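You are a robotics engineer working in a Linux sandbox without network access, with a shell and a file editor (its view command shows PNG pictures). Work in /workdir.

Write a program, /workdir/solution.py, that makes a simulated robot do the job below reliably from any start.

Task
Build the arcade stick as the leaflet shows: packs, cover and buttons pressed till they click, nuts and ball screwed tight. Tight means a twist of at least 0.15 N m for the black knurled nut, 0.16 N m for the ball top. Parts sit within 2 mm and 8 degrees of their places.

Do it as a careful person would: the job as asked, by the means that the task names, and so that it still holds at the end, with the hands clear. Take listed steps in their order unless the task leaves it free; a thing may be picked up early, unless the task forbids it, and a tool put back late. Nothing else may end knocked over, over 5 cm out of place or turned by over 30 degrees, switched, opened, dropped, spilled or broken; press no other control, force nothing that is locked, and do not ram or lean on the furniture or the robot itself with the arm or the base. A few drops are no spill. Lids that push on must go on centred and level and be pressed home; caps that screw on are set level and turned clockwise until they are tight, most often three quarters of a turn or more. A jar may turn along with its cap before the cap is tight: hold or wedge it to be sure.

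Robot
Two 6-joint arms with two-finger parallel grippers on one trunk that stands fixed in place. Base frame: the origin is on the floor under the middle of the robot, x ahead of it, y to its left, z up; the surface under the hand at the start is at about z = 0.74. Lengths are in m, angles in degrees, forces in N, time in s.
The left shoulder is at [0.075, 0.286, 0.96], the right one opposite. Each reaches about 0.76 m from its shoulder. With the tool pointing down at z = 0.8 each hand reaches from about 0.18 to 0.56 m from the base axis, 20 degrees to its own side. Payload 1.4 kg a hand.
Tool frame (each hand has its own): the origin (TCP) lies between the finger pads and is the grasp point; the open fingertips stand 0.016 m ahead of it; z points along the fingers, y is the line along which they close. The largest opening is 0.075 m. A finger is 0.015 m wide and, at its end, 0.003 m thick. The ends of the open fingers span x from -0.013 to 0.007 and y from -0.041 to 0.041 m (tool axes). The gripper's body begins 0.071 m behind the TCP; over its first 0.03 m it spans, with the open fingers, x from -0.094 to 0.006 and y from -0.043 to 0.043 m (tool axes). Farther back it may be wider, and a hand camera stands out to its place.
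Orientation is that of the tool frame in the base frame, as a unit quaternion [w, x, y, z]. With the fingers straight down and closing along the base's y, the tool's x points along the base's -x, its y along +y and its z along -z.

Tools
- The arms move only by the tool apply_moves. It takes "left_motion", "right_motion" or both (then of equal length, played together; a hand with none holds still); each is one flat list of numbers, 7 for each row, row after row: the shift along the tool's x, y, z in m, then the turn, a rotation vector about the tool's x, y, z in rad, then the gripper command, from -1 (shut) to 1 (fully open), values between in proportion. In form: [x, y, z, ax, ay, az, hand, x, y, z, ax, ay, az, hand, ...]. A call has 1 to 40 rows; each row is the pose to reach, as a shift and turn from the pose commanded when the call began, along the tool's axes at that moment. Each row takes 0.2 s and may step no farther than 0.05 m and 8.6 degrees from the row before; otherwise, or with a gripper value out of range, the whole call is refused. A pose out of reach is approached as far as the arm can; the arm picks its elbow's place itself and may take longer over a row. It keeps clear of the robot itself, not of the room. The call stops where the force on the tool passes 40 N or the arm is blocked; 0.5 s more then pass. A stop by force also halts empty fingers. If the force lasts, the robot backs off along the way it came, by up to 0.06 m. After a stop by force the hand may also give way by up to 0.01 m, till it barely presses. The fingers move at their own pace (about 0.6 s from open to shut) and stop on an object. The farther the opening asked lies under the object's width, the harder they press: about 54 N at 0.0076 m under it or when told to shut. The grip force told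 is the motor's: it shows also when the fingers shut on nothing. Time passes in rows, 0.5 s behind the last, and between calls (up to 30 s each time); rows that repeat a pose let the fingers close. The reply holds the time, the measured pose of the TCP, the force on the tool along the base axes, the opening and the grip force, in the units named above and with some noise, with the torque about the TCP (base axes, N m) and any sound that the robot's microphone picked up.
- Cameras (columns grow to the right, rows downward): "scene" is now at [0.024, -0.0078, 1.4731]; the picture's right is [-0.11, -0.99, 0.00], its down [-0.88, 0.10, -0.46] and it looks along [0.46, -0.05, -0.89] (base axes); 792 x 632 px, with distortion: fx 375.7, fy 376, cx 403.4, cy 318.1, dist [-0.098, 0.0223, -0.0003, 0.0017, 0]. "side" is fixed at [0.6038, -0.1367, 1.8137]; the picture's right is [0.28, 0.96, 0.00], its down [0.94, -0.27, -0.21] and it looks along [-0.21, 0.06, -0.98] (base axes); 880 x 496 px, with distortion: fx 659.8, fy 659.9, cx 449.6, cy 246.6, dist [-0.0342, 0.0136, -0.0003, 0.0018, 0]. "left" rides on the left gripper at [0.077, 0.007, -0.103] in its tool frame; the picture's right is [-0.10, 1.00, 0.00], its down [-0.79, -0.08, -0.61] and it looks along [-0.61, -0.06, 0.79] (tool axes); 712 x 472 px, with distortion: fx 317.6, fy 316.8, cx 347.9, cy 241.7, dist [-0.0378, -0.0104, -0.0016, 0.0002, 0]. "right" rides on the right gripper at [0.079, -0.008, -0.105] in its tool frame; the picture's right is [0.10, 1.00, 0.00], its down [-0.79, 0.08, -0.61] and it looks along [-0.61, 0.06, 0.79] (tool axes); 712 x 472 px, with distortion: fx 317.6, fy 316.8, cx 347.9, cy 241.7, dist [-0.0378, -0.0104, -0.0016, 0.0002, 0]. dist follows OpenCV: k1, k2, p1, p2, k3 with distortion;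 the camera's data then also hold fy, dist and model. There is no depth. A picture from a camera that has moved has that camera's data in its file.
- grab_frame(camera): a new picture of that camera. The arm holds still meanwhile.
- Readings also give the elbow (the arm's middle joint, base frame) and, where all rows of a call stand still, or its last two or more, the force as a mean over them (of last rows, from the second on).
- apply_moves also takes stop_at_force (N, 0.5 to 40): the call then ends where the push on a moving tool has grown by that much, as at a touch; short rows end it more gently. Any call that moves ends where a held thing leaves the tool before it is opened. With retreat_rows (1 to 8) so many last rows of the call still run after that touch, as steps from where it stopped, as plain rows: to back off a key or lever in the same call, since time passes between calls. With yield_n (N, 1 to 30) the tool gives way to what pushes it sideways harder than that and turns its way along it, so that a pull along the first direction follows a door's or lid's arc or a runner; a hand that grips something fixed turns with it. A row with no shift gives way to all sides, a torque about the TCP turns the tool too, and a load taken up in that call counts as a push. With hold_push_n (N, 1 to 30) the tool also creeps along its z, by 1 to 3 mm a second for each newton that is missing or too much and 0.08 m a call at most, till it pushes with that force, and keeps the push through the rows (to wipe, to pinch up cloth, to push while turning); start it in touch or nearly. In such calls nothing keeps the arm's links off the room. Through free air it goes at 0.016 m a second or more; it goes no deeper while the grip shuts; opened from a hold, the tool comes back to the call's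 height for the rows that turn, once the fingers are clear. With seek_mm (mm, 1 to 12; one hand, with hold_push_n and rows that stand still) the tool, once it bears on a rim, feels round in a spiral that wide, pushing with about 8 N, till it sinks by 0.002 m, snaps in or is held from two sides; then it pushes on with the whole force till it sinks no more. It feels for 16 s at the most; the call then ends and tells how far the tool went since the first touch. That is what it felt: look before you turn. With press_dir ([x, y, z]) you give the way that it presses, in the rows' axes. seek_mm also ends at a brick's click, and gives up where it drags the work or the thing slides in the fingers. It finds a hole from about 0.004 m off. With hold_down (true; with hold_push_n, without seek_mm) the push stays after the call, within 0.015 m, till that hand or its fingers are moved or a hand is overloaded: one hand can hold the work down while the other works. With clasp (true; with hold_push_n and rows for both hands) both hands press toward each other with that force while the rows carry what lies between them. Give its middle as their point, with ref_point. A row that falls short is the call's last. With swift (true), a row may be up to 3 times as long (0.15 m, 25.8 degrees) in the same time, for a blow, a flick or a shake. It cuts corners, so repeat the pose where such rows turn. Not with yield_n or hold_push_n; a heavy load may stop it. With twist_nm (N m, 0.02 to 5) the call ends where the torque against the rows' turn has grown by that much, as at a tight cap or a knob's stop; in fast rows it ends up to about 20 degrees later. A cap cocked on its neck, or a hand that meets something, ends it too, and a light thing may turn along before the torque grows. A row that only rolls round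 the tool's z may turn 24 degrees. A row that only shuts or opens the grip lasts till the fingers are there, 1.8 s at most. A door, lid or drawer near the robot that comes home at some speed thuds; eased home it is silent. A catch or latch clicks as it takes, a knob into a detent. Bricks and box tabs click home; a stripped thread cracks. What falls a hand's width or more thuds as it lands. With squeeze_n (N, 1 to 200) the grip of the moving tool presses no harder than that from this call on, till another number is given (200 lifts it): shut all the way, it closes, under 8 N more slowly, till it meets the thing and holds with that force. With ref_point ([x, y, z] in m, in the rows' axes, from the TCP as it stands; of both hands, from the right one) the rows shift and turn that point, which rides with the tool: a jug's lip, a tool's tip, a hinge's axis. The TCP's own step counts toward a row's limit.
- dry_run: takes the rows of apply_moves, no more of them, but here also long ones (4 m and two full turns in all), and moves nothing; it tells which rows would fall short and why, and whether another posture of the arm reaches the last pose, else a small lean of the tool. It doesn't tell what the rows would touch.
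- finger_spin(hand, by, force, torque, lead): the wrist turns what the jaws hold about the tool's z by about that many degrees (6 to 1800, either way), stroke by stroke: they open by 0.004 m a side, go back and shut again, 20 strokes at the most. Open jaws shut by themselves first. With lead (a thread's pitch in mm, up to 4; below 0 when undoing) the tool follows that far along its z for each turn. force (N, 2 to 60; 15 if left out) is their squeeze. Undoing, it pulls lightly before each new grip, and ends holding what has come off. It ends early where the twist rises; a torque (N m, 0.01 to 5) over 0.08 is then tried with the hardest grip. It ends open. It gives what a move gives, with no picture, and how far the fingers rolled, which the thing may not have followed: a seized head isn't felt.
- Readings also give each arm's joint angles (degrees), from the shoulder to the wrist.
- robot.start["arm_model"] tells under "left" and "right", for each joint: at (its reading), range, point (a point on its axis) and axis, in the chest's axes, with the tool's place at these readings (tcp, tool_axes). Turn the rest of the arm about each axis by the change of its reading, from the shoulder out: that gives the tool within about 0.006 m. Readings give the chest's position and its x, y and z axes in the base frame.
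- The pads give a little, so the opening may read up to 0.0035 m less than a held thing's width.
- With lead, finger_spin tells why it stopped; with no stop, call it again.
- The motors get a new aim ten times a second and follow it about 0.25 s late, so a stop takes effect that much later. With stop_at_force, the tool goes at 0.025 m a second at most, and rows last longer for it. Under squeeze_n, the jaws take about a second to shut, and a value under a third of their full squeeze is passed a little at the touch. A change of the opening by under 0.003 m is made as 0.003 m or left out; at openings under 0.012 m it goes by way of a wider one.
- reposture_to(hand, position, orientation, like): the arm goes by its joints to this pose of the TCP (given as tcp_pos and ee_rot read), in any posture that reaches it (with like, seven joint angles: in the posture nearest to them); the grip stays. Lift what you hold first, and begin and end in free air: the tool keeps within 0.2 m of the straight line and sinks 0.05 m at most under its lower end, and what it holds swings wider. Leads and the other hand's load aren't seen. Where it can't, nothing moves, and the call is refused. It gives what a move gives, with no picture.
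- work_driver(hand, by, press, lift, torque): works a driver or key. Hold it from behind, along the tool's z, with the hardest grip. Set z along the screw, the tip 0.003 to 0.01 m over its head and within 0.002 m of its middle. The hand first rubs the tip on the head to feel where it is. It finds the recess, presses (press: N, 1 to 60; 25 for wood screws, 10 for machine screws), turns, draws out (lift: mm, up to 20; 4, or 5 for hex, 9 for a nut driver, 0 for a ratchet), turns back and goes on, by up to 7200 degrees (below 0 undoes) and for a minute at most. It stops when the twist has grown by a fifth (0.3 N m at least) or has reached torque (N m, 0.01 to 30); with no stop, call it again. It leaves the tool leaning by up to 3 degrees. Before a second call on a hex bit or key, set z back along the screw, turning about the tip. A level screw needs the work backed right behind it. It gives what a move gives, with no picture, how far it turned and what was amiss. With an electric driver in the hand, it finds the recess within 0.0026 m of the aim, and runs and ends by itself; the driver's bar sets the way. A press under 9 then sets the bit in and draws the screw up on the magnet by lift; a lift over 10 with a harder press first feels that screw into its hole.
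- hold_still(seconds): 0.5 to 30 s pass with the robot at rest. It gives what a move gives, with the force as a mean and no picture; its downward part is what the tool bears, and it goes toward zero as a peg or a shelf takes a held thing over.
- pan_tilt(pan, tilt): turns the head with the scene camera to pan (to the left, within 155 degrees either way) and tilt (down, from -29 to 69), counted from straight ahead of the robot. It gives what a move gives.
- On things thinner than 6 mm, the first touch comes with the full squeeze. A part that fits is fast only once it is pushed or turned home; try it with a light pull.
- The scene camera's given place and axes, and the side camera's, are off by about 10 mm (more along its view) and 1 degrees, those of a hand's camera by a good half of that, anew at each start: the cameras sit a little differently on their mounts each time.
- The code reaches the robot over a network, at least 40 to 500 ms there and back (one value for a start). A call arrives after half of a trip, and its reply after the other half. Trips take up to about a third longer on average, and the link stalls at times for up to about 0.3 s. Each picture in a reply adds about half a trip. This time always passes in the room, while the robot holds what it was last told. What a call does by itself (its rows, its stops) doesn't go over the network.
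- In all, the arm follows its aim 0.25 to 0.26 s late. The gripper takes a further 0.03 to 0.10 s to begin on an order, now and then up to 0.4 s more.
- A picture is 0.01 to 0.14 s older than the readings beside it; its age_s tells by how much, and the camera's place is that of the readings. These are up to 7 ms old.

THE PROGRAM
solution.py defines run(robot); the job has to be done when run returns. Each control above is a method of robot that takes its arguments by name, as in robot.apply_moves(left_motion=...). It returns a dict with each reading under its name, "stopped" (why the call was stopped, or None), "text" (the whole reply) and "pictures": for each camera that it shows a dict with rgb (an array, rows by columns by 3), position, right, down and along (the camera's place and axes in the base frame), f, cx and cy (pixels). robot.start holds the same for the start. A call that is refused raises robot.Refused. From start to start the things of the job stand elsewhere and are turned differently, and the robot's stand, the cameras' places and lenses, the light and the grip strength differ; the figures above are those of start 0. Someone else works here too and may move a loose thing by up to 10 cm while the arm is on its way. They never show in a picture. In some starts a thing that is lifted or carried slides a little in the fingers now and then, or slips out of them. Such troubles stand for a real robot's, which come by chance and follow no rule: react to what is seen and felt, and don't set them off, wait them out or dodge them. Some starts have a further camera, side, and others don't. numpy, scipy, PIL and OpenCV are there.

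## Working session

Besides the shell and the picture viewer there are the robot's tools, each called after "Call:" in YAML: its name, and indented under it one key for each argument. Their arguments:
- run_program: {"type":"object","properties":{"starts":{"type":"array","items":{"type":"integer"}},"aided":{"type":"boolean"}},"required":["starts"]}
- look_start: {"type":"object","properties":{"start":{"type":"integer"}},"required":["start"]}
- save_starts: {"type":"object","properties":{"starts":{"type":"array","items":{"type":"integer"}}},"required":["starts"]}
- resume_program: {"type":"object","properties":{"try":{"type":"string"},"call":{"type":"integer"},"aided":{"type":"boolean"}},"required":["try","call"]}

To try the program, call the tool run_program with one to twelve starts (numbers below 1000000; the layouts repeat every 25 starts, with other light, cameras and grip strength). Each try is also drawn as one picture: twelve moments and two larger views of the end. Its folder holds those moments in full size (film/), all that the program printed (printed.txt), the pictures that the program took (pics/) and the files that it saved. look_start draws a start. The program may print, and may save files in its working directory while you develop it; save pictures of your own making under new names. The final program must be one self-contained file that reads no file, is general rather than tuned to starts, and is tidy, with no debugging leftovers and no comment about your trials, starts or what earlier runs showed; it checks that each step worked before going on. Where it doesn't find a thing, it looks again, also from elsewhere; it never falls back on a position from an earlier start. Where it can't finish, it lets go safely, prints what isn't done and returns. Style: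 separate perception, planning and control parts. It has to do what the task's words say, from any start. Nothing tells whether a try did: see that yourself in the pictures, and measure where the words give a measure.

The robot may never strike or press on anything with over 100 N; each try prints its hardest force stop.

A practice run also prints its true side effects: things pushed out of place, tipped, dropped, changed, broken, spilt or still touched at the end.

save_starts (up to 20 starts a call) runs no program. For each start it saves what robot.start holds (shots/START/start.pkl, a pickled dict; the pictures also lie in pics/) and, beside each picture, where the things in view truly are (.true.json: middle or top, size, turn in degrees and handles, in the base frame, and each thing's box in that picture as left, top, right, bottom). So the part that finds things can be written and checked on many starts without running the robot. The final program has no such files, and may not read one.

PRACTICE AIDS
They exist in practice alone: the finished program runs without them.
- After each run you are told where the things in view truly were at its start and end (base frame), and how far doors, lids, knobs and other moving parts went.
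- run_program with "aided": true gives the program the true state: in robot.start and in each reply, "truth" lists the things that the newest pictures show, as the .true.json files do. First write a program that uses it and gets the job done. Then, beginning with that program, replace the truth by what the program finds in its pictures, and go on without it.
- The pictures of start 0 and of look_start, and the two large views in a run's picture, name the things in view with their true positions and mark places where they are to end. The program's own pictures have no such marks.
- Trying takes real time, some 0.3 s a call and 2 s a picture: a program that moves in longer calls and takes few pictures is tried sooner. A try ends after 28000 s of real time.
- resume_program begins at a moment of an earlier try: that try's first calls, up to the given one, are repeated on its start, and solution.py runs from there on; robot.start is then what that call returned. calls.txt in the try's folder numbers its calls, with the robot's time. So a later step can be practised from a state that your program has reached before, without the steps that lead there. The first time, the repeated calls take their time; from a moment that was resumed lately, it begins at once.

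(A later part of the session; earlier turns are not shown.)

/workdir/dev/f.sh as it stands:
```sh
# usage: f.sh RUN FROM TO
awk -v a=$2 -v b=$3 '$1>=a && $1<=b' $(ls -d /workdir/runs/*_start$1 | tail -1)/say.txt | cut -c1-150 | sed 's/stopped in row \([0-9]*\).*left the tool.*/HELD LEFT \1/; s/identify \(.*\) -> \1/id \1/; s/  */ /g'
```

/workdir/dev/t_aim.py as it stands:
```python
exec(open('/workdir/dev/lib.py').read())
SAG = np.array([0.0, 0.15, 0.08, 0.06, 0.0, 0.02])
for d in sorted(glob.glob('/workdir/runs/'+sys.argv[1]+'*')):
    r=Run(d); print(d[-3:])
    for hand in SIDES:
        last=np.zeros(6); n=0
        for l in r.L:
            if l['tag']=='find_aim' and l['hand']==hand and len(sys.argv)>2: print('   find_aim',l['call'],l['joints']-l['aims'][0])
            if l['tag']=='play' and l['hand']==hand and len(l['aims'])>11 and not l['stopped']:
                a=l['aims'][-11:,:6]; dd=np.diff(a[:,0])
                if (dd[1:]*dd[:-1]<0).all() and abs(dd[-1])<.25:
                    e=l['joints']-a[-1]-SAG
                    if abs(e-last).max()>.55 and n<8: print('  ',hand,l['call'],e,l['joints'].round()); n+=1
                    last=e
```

```bash
cd /workdir; python3 dev/t_aim.py 014 2>&1 | cut -c1-260 | head -60
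```

```text
350
   left 260 [ 0.   -1.28 -0.31  1.87  0.57  0.21] [ 61.  55.  98.  66. 117. -30.]
   left 275 [-0.   -0.47  0.02  0.53  0.31  0.17] [ 58.  52. 100.  65. 109. -47.]
   left 380 [ 0.16 -0.01  0.13 -0.26 -0.07 -0.01] [ 19.  27. 123.  30.  92.  82.]
   left 573 [ 0.1  -0.13 -0.36  0.08  0.1   0.09] [ 60.  51.  87.  64.  99. -26.]
   right 210 [-0.58  0.89 -0.63 -0.81  0.32 -0.3 ] [ -5.  24. 131.  26.  88.   4.]
   right 223 [-0.76  0.9  -0.71 -0.13  0.83 -0.41] [  1.  25. 130.  40. 110. 102.]
   right 292 [-0.58  0.34  0.34 -0.72  0.48 -0.37] [  49.   36.   94.   54.   81. -113.]
   right 338 [-0.69  0.47  0.01 -0.03  0.36 -0.75] [ 42.  23. 131.  20.  84. -21.]
   right 593 [-0.66  0.4   0.86 -0.9   0.35 -0.43] [  47.   36.   86.   58.   87. -115.]
   right 600 [ 0.02 -0.04  0.07 -0.16 -0.16  0.16] [  48.   35.   86.   59.   87. -114.]
351
   left 343 [ 0.16  0.06 -0.33 -0.29 -0.17  0.06] [ 11.  13. 119.  46.  91. 115.]
   left 435 [-0.24 -0.22 -0.55  0.28  0.   -0.22] [54. 63. 52. 62. 91. 42.]
   left 494 [ 0.12  0.01  0.55 -0.38  0.16  0.06] [ 40.  53.  59.  65.  91. -76.]
   left 527 [ 0.09 -0.13 -0.21 -0.39  0.12 -0.15] [55. 61. 57. 57. 92. 41.]
   left 539 [-0.05  0.01  0.82 -0.71  0.12  0.09] [33. 58. 50. 69. 91. 97.]
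   left 606 [ 0.03 -0.02 -0.14 -0.13 -0.03 -0.09] [ 56.  59.  60.  57.  91. -97.]
   right 383 [ 0.2  -0.12  0.49 -0.96  0.71 -0.7 ] [ 9. 46. 93. 44. 76. 83.]
   right 420 [ 0.12  0.94  0.4  -1.7   0.75 -0.44] [ 27.  22. 134.  32.  95. -39.]
   right 510 [ 0.06  0.44  0.23 -1.08  0.74 -0.64] [  1.  28. 123.  30.  83.  96.]
   right 686 [ 0.19  0.27  0.16 -0.73  0.64 -0.38] [  5.  38. 102.  40.  80. -92.]
   right 698 [ 0.58 -0.42  2.17 -1.42  0.57 -0.16] [ 55.  52.  61.  68.  90. -97.]
   right 732 [ 0.31 -0.06  0.5  -1.07  0.72 -0.33] [10. 43. 91. 48. 98. 96.]
   right 744 [ 0.41 -0.34  1.51 -1.49  0.71 -0.31] [44. 51. 64. 66. 90. -3.]
352
   left 398 [-0.05  0.21 -0.91  0.37 -0.16 -0.13] [ 10.  52.  64.  70.  97. 113.]
   left 442 [ 0.03  0.05  0.1   0.12  0.12 -0.11] [41. 55. 74. 57. 88. 26.]
   left 512 [ 0.02 -0.29 -0.35  0.12 -0.02  0.08] [ 0. 47. 85. 51. 91. -5.]
   left 677 [-0.07  0.26  0.2  -0.07 -0.03  0.04] [ 55.  66.  49.  61. 111.  71.]
   left 794 [-0.11 -0.41  0.4  -0.24 -0.23 -0.18] [ 25.  64.  41.  53.  73. -33.]
   right 624 [ 0.03  0.41 -1.1   0.07 -0.12 -0.32] [ 13.  44.  93.  27.  57. -66.]
   right 769 [ 0.09  1.04 -1.8   0.42  0.16 -0.31] [ 24.  66.  49.  53. 122.  75.]
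   right 808 [-0.17  0.46 -0.41 -0.04 -0.08 -0.57] [ 43.  46.  87.  47.  63. -93.]
   right 927 [-0.11  0.54 -0.6  -0.02 -0.04 -0.57] [ 43.  47.  86.  46.  62. -90.]
   right 945 [-0.13  0.44 -0.27 -0.69 -0.22 -0.6 ] [ 50.  31. 117.  -1.  96.   9.]
   right 963 [-0.07  0.56 -0.79  0.06  0.15 -0.32] [ 43.  47.  86.  46.  62. -91.]
   right 1068 [-0.13  0.28  0.15 -0.85 -0.06 -0.5 ] [ 60.  53.  73.  48. 122.  88.]
   right 1135 [ 0.42  0.64 -1.17  0.07  0.09  0.01] [-7. 57. 71. 55. 79. 82.]
353
   left 62 [-0.01 -0.36  0.13 -0.54 -0.05 -0.03] [ 13.  34. 120. -11.  99.   8.]
   left 238 [ 0.12  0.44 -0.9   0.34 -0.04 -0.01] [19. 67. 42. 60. 88. -9.]
   left 384 [ 0.17 -0.08  0.08 -0.05 -0.03 -0.01] [26. 47. 85. 36. 90. -2.]
   left 779 [ 0.01 -0.36  0.24  0.28 -0.05  0.04] [ 57.  50.  89.  18. 127.  70.]
   right 253 [-0.43  0.88 -2.02  0.51  0.24 -0.39] [46. 53. 66. 58. 92.  2.]
   right 255 [-0.46  0.72 -1.48  0.12  0.21 -0.28] [46. 53. 67. 58. 92.  2.]
   right 277 [-0.56  1.14 -2.16  0.01  0.23 -0.53] [ 57.  57.  68.  40. 111.  57.]
   right 293 [ 0.04  0.46 -0.42  0.14  0.01 -0.03] [ 29.  68.  36.  66.  63. -73.]
   right 336 [-0.02 -0.21  0.21  0.1  -0.02 -0.1 ] [ 35.  34. 111.  31.  94.  48.]
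   right 351 [ 0.16  0.38  0.12 -0.42 -0.06 -0.09] [  43.   51.   66.   63.   84. -112.]
   right 517 [ 0.07 -0.09 -0.84  0.52  0.14 -0.29] [ 10.  61.  43.  74.  92. 101.]
   right 526 [ 0.1  -0.09  0.03 -0.21 -0.05 -0.01] [-24.  34. 109.  36.  93.  44.]
354
   left 134 [-0.45  1.06 -2.23  0.92 -0.06 -0.1 ] [ 25.  61.  52.  63.  89. -94.]
   left 153 [-0.37  0.23 -1.21  0.16 -0.31 -0.32] [ 30.  40. 100.  23. 107.  54.]
   left 169 [-0.37  0.87 -2.79  0.75 -0.12 -0.56] [ 37.  67.  34.  67. 111.  71.]
   left 210 [-0.57  0.04 -1.    0.47  0.02 -0.65] [49. 48. 84. 44. 89. 87.]
   left 318 [-0.69 -0.33 -1.12  1.    0.   -0.26] [ 52.  45.  89.  43.  92. -67.]
   left 347 [-0.55  0.45 -1.21  0.44 -0.12 -0.36] [ 37.  48.  70.  61.  96. 114.]
   left 375 [ 0.13 -0.09  0.05  0.02  0.08 -0.2 ] [-1. 55. 69. 52. 90. 73.]
```

```bash
cd /workdir; cat runs/014_start351/printed.txt | cut -c1-400 | head -40; bash dev/f.sh 351 135 345 | cut -c1-200 | head -150
```

```text
mishap: the left arm was stopped: stopped in row 34 (left hand): the held thing left the tool; the commanded pose is now the measured one
mishap: the left arm was stopped: stopped in row 33 (left hand): the held thing left the tool; the commanded pose is now the measured one
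mishap: the left arm was stopped: stopped in row 17 (left hand): the held thing left the tool; the commanded pose is now the measured one
mishap: the left arm was stopped: stopped in row 17 (left hand): the held thing left the tool; the commanded pose is now the measured one
mishap: the shaft sleeve did not go in
mishap: the left arm was stopped: stopped in row 32 (left hand): the held thing left the tool; the commanded pose is now the measured one
mishap: the left arm was stopped: stopped in row 15 (left hand): the held thing left the tool; the commanded pose is now the measured one
mishap: the left arm was stopped: stopped in row 20 (left hand): the held thing left the tool; the commanded pose is now the measured one
mishap: the left arm was stopped: stopped in row 20 (left hand): the held thing left the tool; the commanded pose is now the measured one
mishap: the orange button did not go in
The arcade stick is built.
135 254s hover cost 0.1 lean 7
137 261s held knurled nut evidence 1.20 (1.20) support 0.65 53 [-0.01 -0.03 0.05 -0.01 0.96 -0. ]
138 266s lowered to 2.0 [ 1.41 0.4 1.9 0.16 -0.25 0.08] [2.7, 0.5, 3.0]
141 277s pull 1.1416153483354563 [2.7, 0.1, -10.6]
144 280s screw left sweep 230.0 lean 0
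148 294s stroke lag [-0.2 -0.86 0.33 -0.35 -0.09 -0.85] work 0.42 [-0.06, 0.17, 0.01] [1.8, 0.0, 2.3] 0.0207 [-0.01 -0.99 0.43]
149 303s stroke lag [-0.18 -0.71 0.3 -0.63 0.25 -0.55] work 0.33 [-0.04, -0.02, 0.05] [-0.8, -0.4, 0.8] 0.0204 [-0.82 -1.32 0.96]
150 311s stroke lag [-0.01 -0.72 0.13 -0.33 0.28 -0.14] work 0.21 [0.13, 0.36, 0.04] [3.5, -0.9, 0.3] 0.0207 [-0.14 -0.65 0.34]
151 320s stroke lag [-0.09 -0.79 0.28 -0.58 0.5 -0.46] work 0.33 [0.08, 0.38, 0.07] [4.6, -1.3, 0.5] 0.0207 [-0.92 -1.53 0.31]
152 329s stroke lag [-0.09 -0.94 0.43 -0.6 0.09 -0.63] work 0.43 [-0.15, -0.14, 0.06] [-0.9, 0.5, 0.2] 0.0204 [-0.12 -0.52 0.27]
153 338s stroke lag [-0.01 -0.99 0.47 -0.72 0.29 -0.36] work 0.40 [-0.12, -0.16, 0.08] [0.3, -0.7, -0.4] 0.0207 [-0.33 -0.54 -0.02]
154 346s stroke lag [-0.19 -0.95 0.5 -0.74 0.08 -0.62] work 0.45 [-0.15, 0.04, 0.05] [3.7, -0.7, -0.8] 0.0207 [-0.4 -1.02 0.46]
155 355s stroke lag [-0.31 -0.62 0.02 -0.3 0.19 -0.28] work 0.19 [-0.07, 0.12, 0.06] [-0.4, -1.0, -0.7] 0.0204 [-1.01 -2. 0.53]
156 355s truth [([0.415, 0.202, 0.808], -175.0, 0)]
157 363s stroke lag [-0.05 -0.99 0.54 -0.41 0.72 -2.1 ] work 0.73 [0.13, 0.21, 0.27] [5.2, -1.6, -0.5] 0.0207 [-0.3 -1.74 0.01]
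158 363s truth [([0.415, 0.202, 0.808], 22.0, 0)]
159 371s >> apply_moves HELD LEFT 34
159 371s MISHAP the left arm was stopped: HELD LEFT 34
161 373s ===== 4 knurled nut cpu 19
161 373s screw left sweep 230.0 lean 0
166 387s stroke lag [ 0. -0.66 0.31 -0.31 0.31 -2.35] work 0.64 [-0.09, -0.01, 0.3] [-1.0, -0.9, -0.3] 0.0207 [-0.73 -0.84 1.07]
167 387s truth [([0.415, 0.202, 0.808], 20.0, 0)]
168 395s >> apply_moves HELD LEFT 33
168 395s MISHAP the left arm was stopped: HELD LEFT 33
170 398s ===== 4 knurled nut cpu 19
170 398s screw left sweep 230.0 lean 0
175 410s >> apply_moves HELD LEFT 17
175 410s MISHAP the left arm was stopped: HELD LEFT 17
177 412s ===== 4 knurled nut cpu 20
177 412s screw left sweep 230.0 lean 0
182 425s >> apply_moves HELD LEFT 17
182 425s MISHAP the left arm was stopped: HELD LEFT 17
184 427s GAVE UP carry_out
184 427s ===== 5 knurled nut cpu 20
187 431s id knurled nut views 1 score 1.98 tilt 3 slant 24 [ 2.04 -1.26 0.01] [248.25 156.19 755.01]
187 431s id red button views 1 score 1.60 tilt 0 slant 50 [ 0.16 -1.04 0.02] [249.89 49.01 762.52]
187 431s take knurled nut left cost 0.0 lean 3 width 0.022 skew 0
189 434s id knurled nut views 2 score 1.96 tilt 3 slant 25 [-0.12 0.05 0.03] [248.13 156.24 755.04]
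189 434s id red button views 1 score 1.52 tilt 0 slant 10 [-0.36 -1.32 0.06] [256.88 213.37 762.56]
190 439s at grasp [ 0.86 -0.78 0.12 -0.01 -0.14 -0.11]
191 440s gripped 0.0207 51.0 0.022
193 441s held knurled nut evidence 1.04 (1.04) support 0.68 48 [-0.95 -0.12 -1.4 -0.01 -0.88 -0. ]
193 441s hover cost 0.1 lean 1
195 444s held knurled nut evidence 1.34 (1.16) support 0.74 53 [-0.58 -0.01 0.78 0.04 -8.3 0. ]
195 444s hover cost 0.1 lean 9
197 445s held knurled nut evidence 1.33 (1.33) support 0.71 53 [-0.17 -0. 0.32 -0.02 0.94 -0. ]
198 450s lowered to 2.0 [-0.61 -1.28 3.2 0.13 0.06 -0.24] [1.7, 0.6, 2.3]
200 455s pull 1.0844760229480332 [2.8, 0.5, -13.2]
203 458s screw left sweep 230.0 lean 8
207 471s stroke lag [-0.29 -1.15 0.55 0.04 0.68 -0.37] work 0.16 [-0.21, -0.15, 0.06] [0.6, -0.7, 0.1] 0.0204 [-2.68 -1.03 -0.41]
209 481s stroke lag [-0.28 -0.79 0.41 0.14 0.91 -0.41] work 0.15 [0.1, -0.06, 0.05] [0.1, -0.7, -1.2] 0.0207 [-2.51 -0.74 0.64]
211 491s stroke lag [-0.25 -0.97 0.47 0.16 0.9 -0.61] work 0.19 [-0.06, 0.05, -0.01] [0.1, -0.3, -0.5] 0.0204 [-2.48 -0.55 0.07]
213 500s stroke lag [-0.49 -0.75 0.32 0.33 0.73 -0.89] work 0.23 [-0.19, 0.0, 0.05] [0.1, -0.2, -0.5] 0.0204 [-2.59 -1.09 0.63]
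215 510s stroke lag [-0.39 -1.05 0.61 0.19 0.61 -0.8 ] work 0.24 [-0.28, -0.03, 0.04] [2.6, -0.7, 0.0] 0.0207 [-1.6 -0.6 0.34]
217 520s stroke lag [-0.26 -0.95 0.53 0.14 0.88 -0.68] work 0.21 [-0.05, -0.03, 0.03] [0.6, -0.7, -0.1] 0.0204 [-2.18 -0.62 0.37]
219 530s stroke lag [-0.37 -0.74 0.25 0.57 0.52 -0.85] work 0.22 [0.13, 0.23, 0.08] [4.0, -1.9, 0.0] 0.0204 [-1.6 -0.2 0.5]
221 540s stroke lag [-0.39 -0.96 0.68 -0.1 0.83 -0.62] work 0.20 [-0.31, -0.02, 0.04] [0.5, -0.6, 0.5] 0.0207 [-2.3 -1.11 0.88]
222 540s truth [([0.329, 0.202, 0.808], -104.0, 0)]
224 550s stroke lag [-0.33 -0.82 0.34 0.36 0.84 -0.32] work 0.13 [0.05, 0.22, 0.05] [1.5, -0.8, -0.2] 0.0204 [-2.09 -1.03 0.33]
225 550s truth [([0.329, 0.202, 0.808], 25.0, 0)]
227 560s stroke lag [-0.16 -0.95 0.65 0.2 0.91 -1.53] work 0.36 [-0.04, -0.07, 0.14] [0.5, -0.5, -1.8] 0.0204 [-1.47 -0.2 0.83]
228 560s truth [([0.329, 0.202, 0.808], -39.0, 0)]
230 570s stroke lag [-0.41 -0.72 0.35 0.66 0.66 -1.64] work 0.37 [-0.02, -0.03, 0.15] [0.3, -0.1, 0.0] 0.0207 [-1.28 -0.74 0.89]
231 570s truth [([0.329, 0.202, 0.808], -41.0, 0)]
235 574s seated knurled nut evidence 1.15 support 0.78 79 [-0.29 -0.1 -0.14 1.08 -0.32 0.01]
235 574s SEATED knurled nut
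235 574s truth [([0.329, 0.202, 0.808], -41.0, 0)]
235 574s done knurled nut fast True
235 574s ===== 6 shaft sleeve cpu 23
237 577s id shaft sleeve views 1 score 1.38 tilt 0 slant 22 [0.76 1.89 0.04] [380. 470.16 762.52]
239 580s id shaft sleeve views 2 score 1.47 tilt 0 slant 32 [-0.05 -0.15 -0.33] [379.95 470.01 762.19]
239 580s take shaft sleeve left cost 1.6 lean 0 width 0.014 skew 0
241 582s id shaft sleeve views 3 score 1.37 tilt 0 slant 29 [ 0.02 -0.04 -0.09] [379.97 469.97 762.1 ]
242 588s at grasp [-0.4 -0.08 0.76 0. -0.05 0.07]
243 588s gripped 0.0129 50.6 0.014
245 590s held shaft sleeve evidence 1.02 (1.02) support 0.70 34 [-0.32 -0.1 -0.41 -0.04 0.04 -0.01]
245 590s hover cost 1.7 lean 7
247 594s held shaft sleeve evidence 0.71 (0.59) support 0.43 32 [-1.89 0.01 -1.26 0.02 -8.6 0. ]
247 594s hover cost 2.0 lean 16
249 598s held shaft sleeve evidence 0.76 (0.76) support 0.40 32 [-0.23 0.04 0.12 0. -0.07 0. ]
250 604s lowered to 32.7 [ 1.32 -0.14 40.38 0.63 -0.38 -0.29] [0.6, -1.2, 5.0]
251 605s hover cost 2.0 lean 16
253 606s held shaft sleeve evidence 0.73 (0.73) support 0.38 32 [ 0.02 -0.01 0.05 -0.01 0.24 -0. ]
254 611s lowered to 32.7 [ 0.22 -1.67 39.55 0.21 -0.36 -0.01] [-1.3, 1.3, 4.6]
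255 612s hover cost 2.0 lean 16
257 614s held shaft sleeve evidence 0.72 (0.72) support 0.37 32 [0.03 0.01 0.09 0.01 0.12 0. ]
258 619s lowered to 32.7 [ 0.54 -0.75 40.31 0.13 -0.21 -0.01] [4.1, -2.5, 5.6]
259 620s hover cost 1.9 lean 16
261 623s held shaft sleeve evidence 0.78 (0.78) support 0.41 32 [ 0.17 -0.02 0.02 0.04 0.72 0.01]
262 628s lowered to 32.7 [ 0.37 -3.44 33. -0.19 0.05 -0.15] [1.7, -0.8, 1.5]
263 633s lowered to 21.3 [-1.51 -3.97 22.63 -0.3 0.26 -0.31] [2.3, -2.1, 2.5]
264 638s lowered to 10.0 [-1.21 -2.83 19.37 -0.08 -0.16 -0.22] [-0.5, -2.4, 7.8]
265 640s hover cost 1.9 lean 15
267 641s held shaft sleeve evidence 0.75 (0.75) support 0.40 32 [-0.17 0.02 0.06 -0.04 -0.38 -0.01]
268 646s lowered to 32.7 [ 1.83 -0.17 40.2 0.51 -0.84 -0.09] [1.9, -1.9, 4.8]
269 647s hover cost 1.9 lean 15
271 649s held shaft sleeve evidence 0.76 (0.76) support 0.39 32 [-0.04 -0. 0.02 -0.02 -0.05 -0.01]
272 654s lowered to 32.7 [-1.05 -2.98 32.34 -0.37 0.19 0.02] [0.0, 0.3, 0.6]
273 659s lowered to 21.3 [-0.29 -2.57 22.31 -0.57 0.19 -0.05] [1.5, -2.0, 2.8]
274 664s lowered to 10.0 [ 0.22 -2.68 19.47 -0.03 -0.41 -0.13] [0.6, -1.3, 5.4]
275 666s MISHAP the shaft sleeve did not go in
277 668s ===== 6 shaft sleeve cpu 27
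277 668s set down [453.16 321.05 778.33] cost 7.8 lean 15 tilt 0
283 682s id shaft sleeve views 1 score 1.48 tilt 0 slant 23 [ 0.28 -4.89 0.46] [452.89 316.4 762.49]
283 682s take shaft sleeve left cost 1.6 lean 0 width 0.014 skew 0
285 685s id shaft sleeve views 2 score 1.44 tilt 0 slant 28 [-0.04 0.14 -0.22] [452.86 316.55 762.27]
285 685s take shaft sleeve left cost 2.6 lean 0 width 0.014 skew 0
287 687s id shaft sleeve views 3 score 1.37 tilt 0 slant 30 [ 0.05 0.04 -0.04] [452.91 316.58 762.23]
288 692s at grasp [ 2.32 0.04 0.73 0.04 -0.47 0.11]
289 693s gripped 0.0122 50.8 0.014
291 695s held shaft sleeve evidence 1.00 (1.00) support 0.79 34 [-0.05 0.03 -0.14 -0.08 0.12 0. ]
291 695s hover cost 1.6 lean 0
293 698s held shaft sleeve evidence 0.78 (0.78) support 0.61 32 [ 0.23 -0.09 0.01 0.1 -0.05 -0. ]
294 703s lowered to 32.7 [-0. -2.89 33.02 0.05 0.18 -0.57] [2.2, 0.3, 2.7]
295 708s lowered to 21.3 [-0.8 -1.73 20.48 -0.01 0.02 0.01] [1.2, -0.1, 1.2]
296 713s lowered to 10.0 [-0.93 -1.19 9.03 0.15 0.27 0.01] [2.7, -0.5, 0.9]
300 718s seated shaft sleeve evidence 0.45 support 0.33 83 [-0.06 0.07 -0.34 0.55 -0.03 -0.02]
300 718s SEATED shaft sleeve
300 718s truth [([0.371, 0.203, 0.815], -21.0, 0)]
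300 718s done shaft sleeve fast False
300 718s ===== 7 dust washer cpu 32
302 720s id dust washer views 1 score 1.66 tilt 1 slant 24 [-0.17 -0.39 1.32] [328.91 363.52 759.07]
302 720s take dust washer left cost 1.2 lean 1 width 0.038 skew 0
304 722s id dust washer views 2 score 1.43 tilt 3 slant 29 [ 0.01 -0. 0.27] [328.92 363.52 759.34]
305 726s at grasp [-0.37 -0.92 0.55 -0.08 0.08 0.02]
306 728s gripped 0.0366 50.8 0.038
308 729s held dust washer evidence 1.04 (1.04) support 0.72 47 [-1.13 0. -0.28 0.33 2.08 -0.01]
308 729s hover cost 1.3 lean 2
310 732s held dust washer evidence 0.93 (0.93) support 0.66 47 [-0.06 -0.02 0.12 0.25 0.12 -0.01]
311 737s lowered to 24.3 [-1.68 -1.78 24.19 0.34 0.45 -0.31] [0.5, 1.2, 0.8]
312 742s lowered to 15.7 [-0.11 -1.79 15.38 -0.04 0.09 -0.26] [0.9, -0.5, 0.5]
313 747s lowered to 7.0 [-1.3 -1.43 5.45 0.18 0.39 -0.24] [-1.6, -0.2, 0.7]
317 751s seated dust washer evidence 0.96 support 0.69 65 [-0.47 0.53 0.21 0.51 -0.69 -0. ]
317 751s SEATED dust washer
317 751s truth [([0.371, 0.203, 0.802], -88.0, 0)]
317 751s done dust washer fast False
317 751s ===== 8 ball top cpu 33
319 754s id ball top views 1 score 1.69 tilt 0 slant 23 [ 0.27 -2.12 2.73] [240.09 447.27 764.32]
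319 754s bore False -0.00 shown 998 turned 0 tilt 0 [ 0.01 0.01 -0.03]
321 756s id ball top views 2 score 1.70 tilt 0 slant 33 [0.16 0.58 0.34] [240.25 447.85 764.66]
321 756s bore False -0.00 shown 999 turned 0 tilt 0 [ 0.18 -0.04 0.37]
321 756s take ball top left cost 0.0 lean 0 width 0.035 skew 0
323 758s id ball top views 3 score 1.68 tilt 3 slant 30 [ 0.09 -0.23 -0.02] [240.34 447.62 764.64]
323 758s bore False -0.00 shown 1001 turned 0 tilt 0 [ 0.14 0.05 -0.35]
324 763s at grasp [ 0.34 -1.39 0.09 0.01 -0.14 -0.17]
325 764s gripped 0.0333 50.8 0.035
327 765s held ball top evidence 0.71 (0.71) support 0.76 27 [-0.4 0.07 0.53 -0.01 0. 0. ]
330 774s bore True 1.60 shown 999 turned 2 tilt 75 [0.17 0.94 1.43]
331 776s hover cost 0.0 lean 2
333 782s held ball top evidence 0.72 (0.72) support 0.77 28 [ 0.34 -0.04 -0.45 -0.01 0. -0. ]
```

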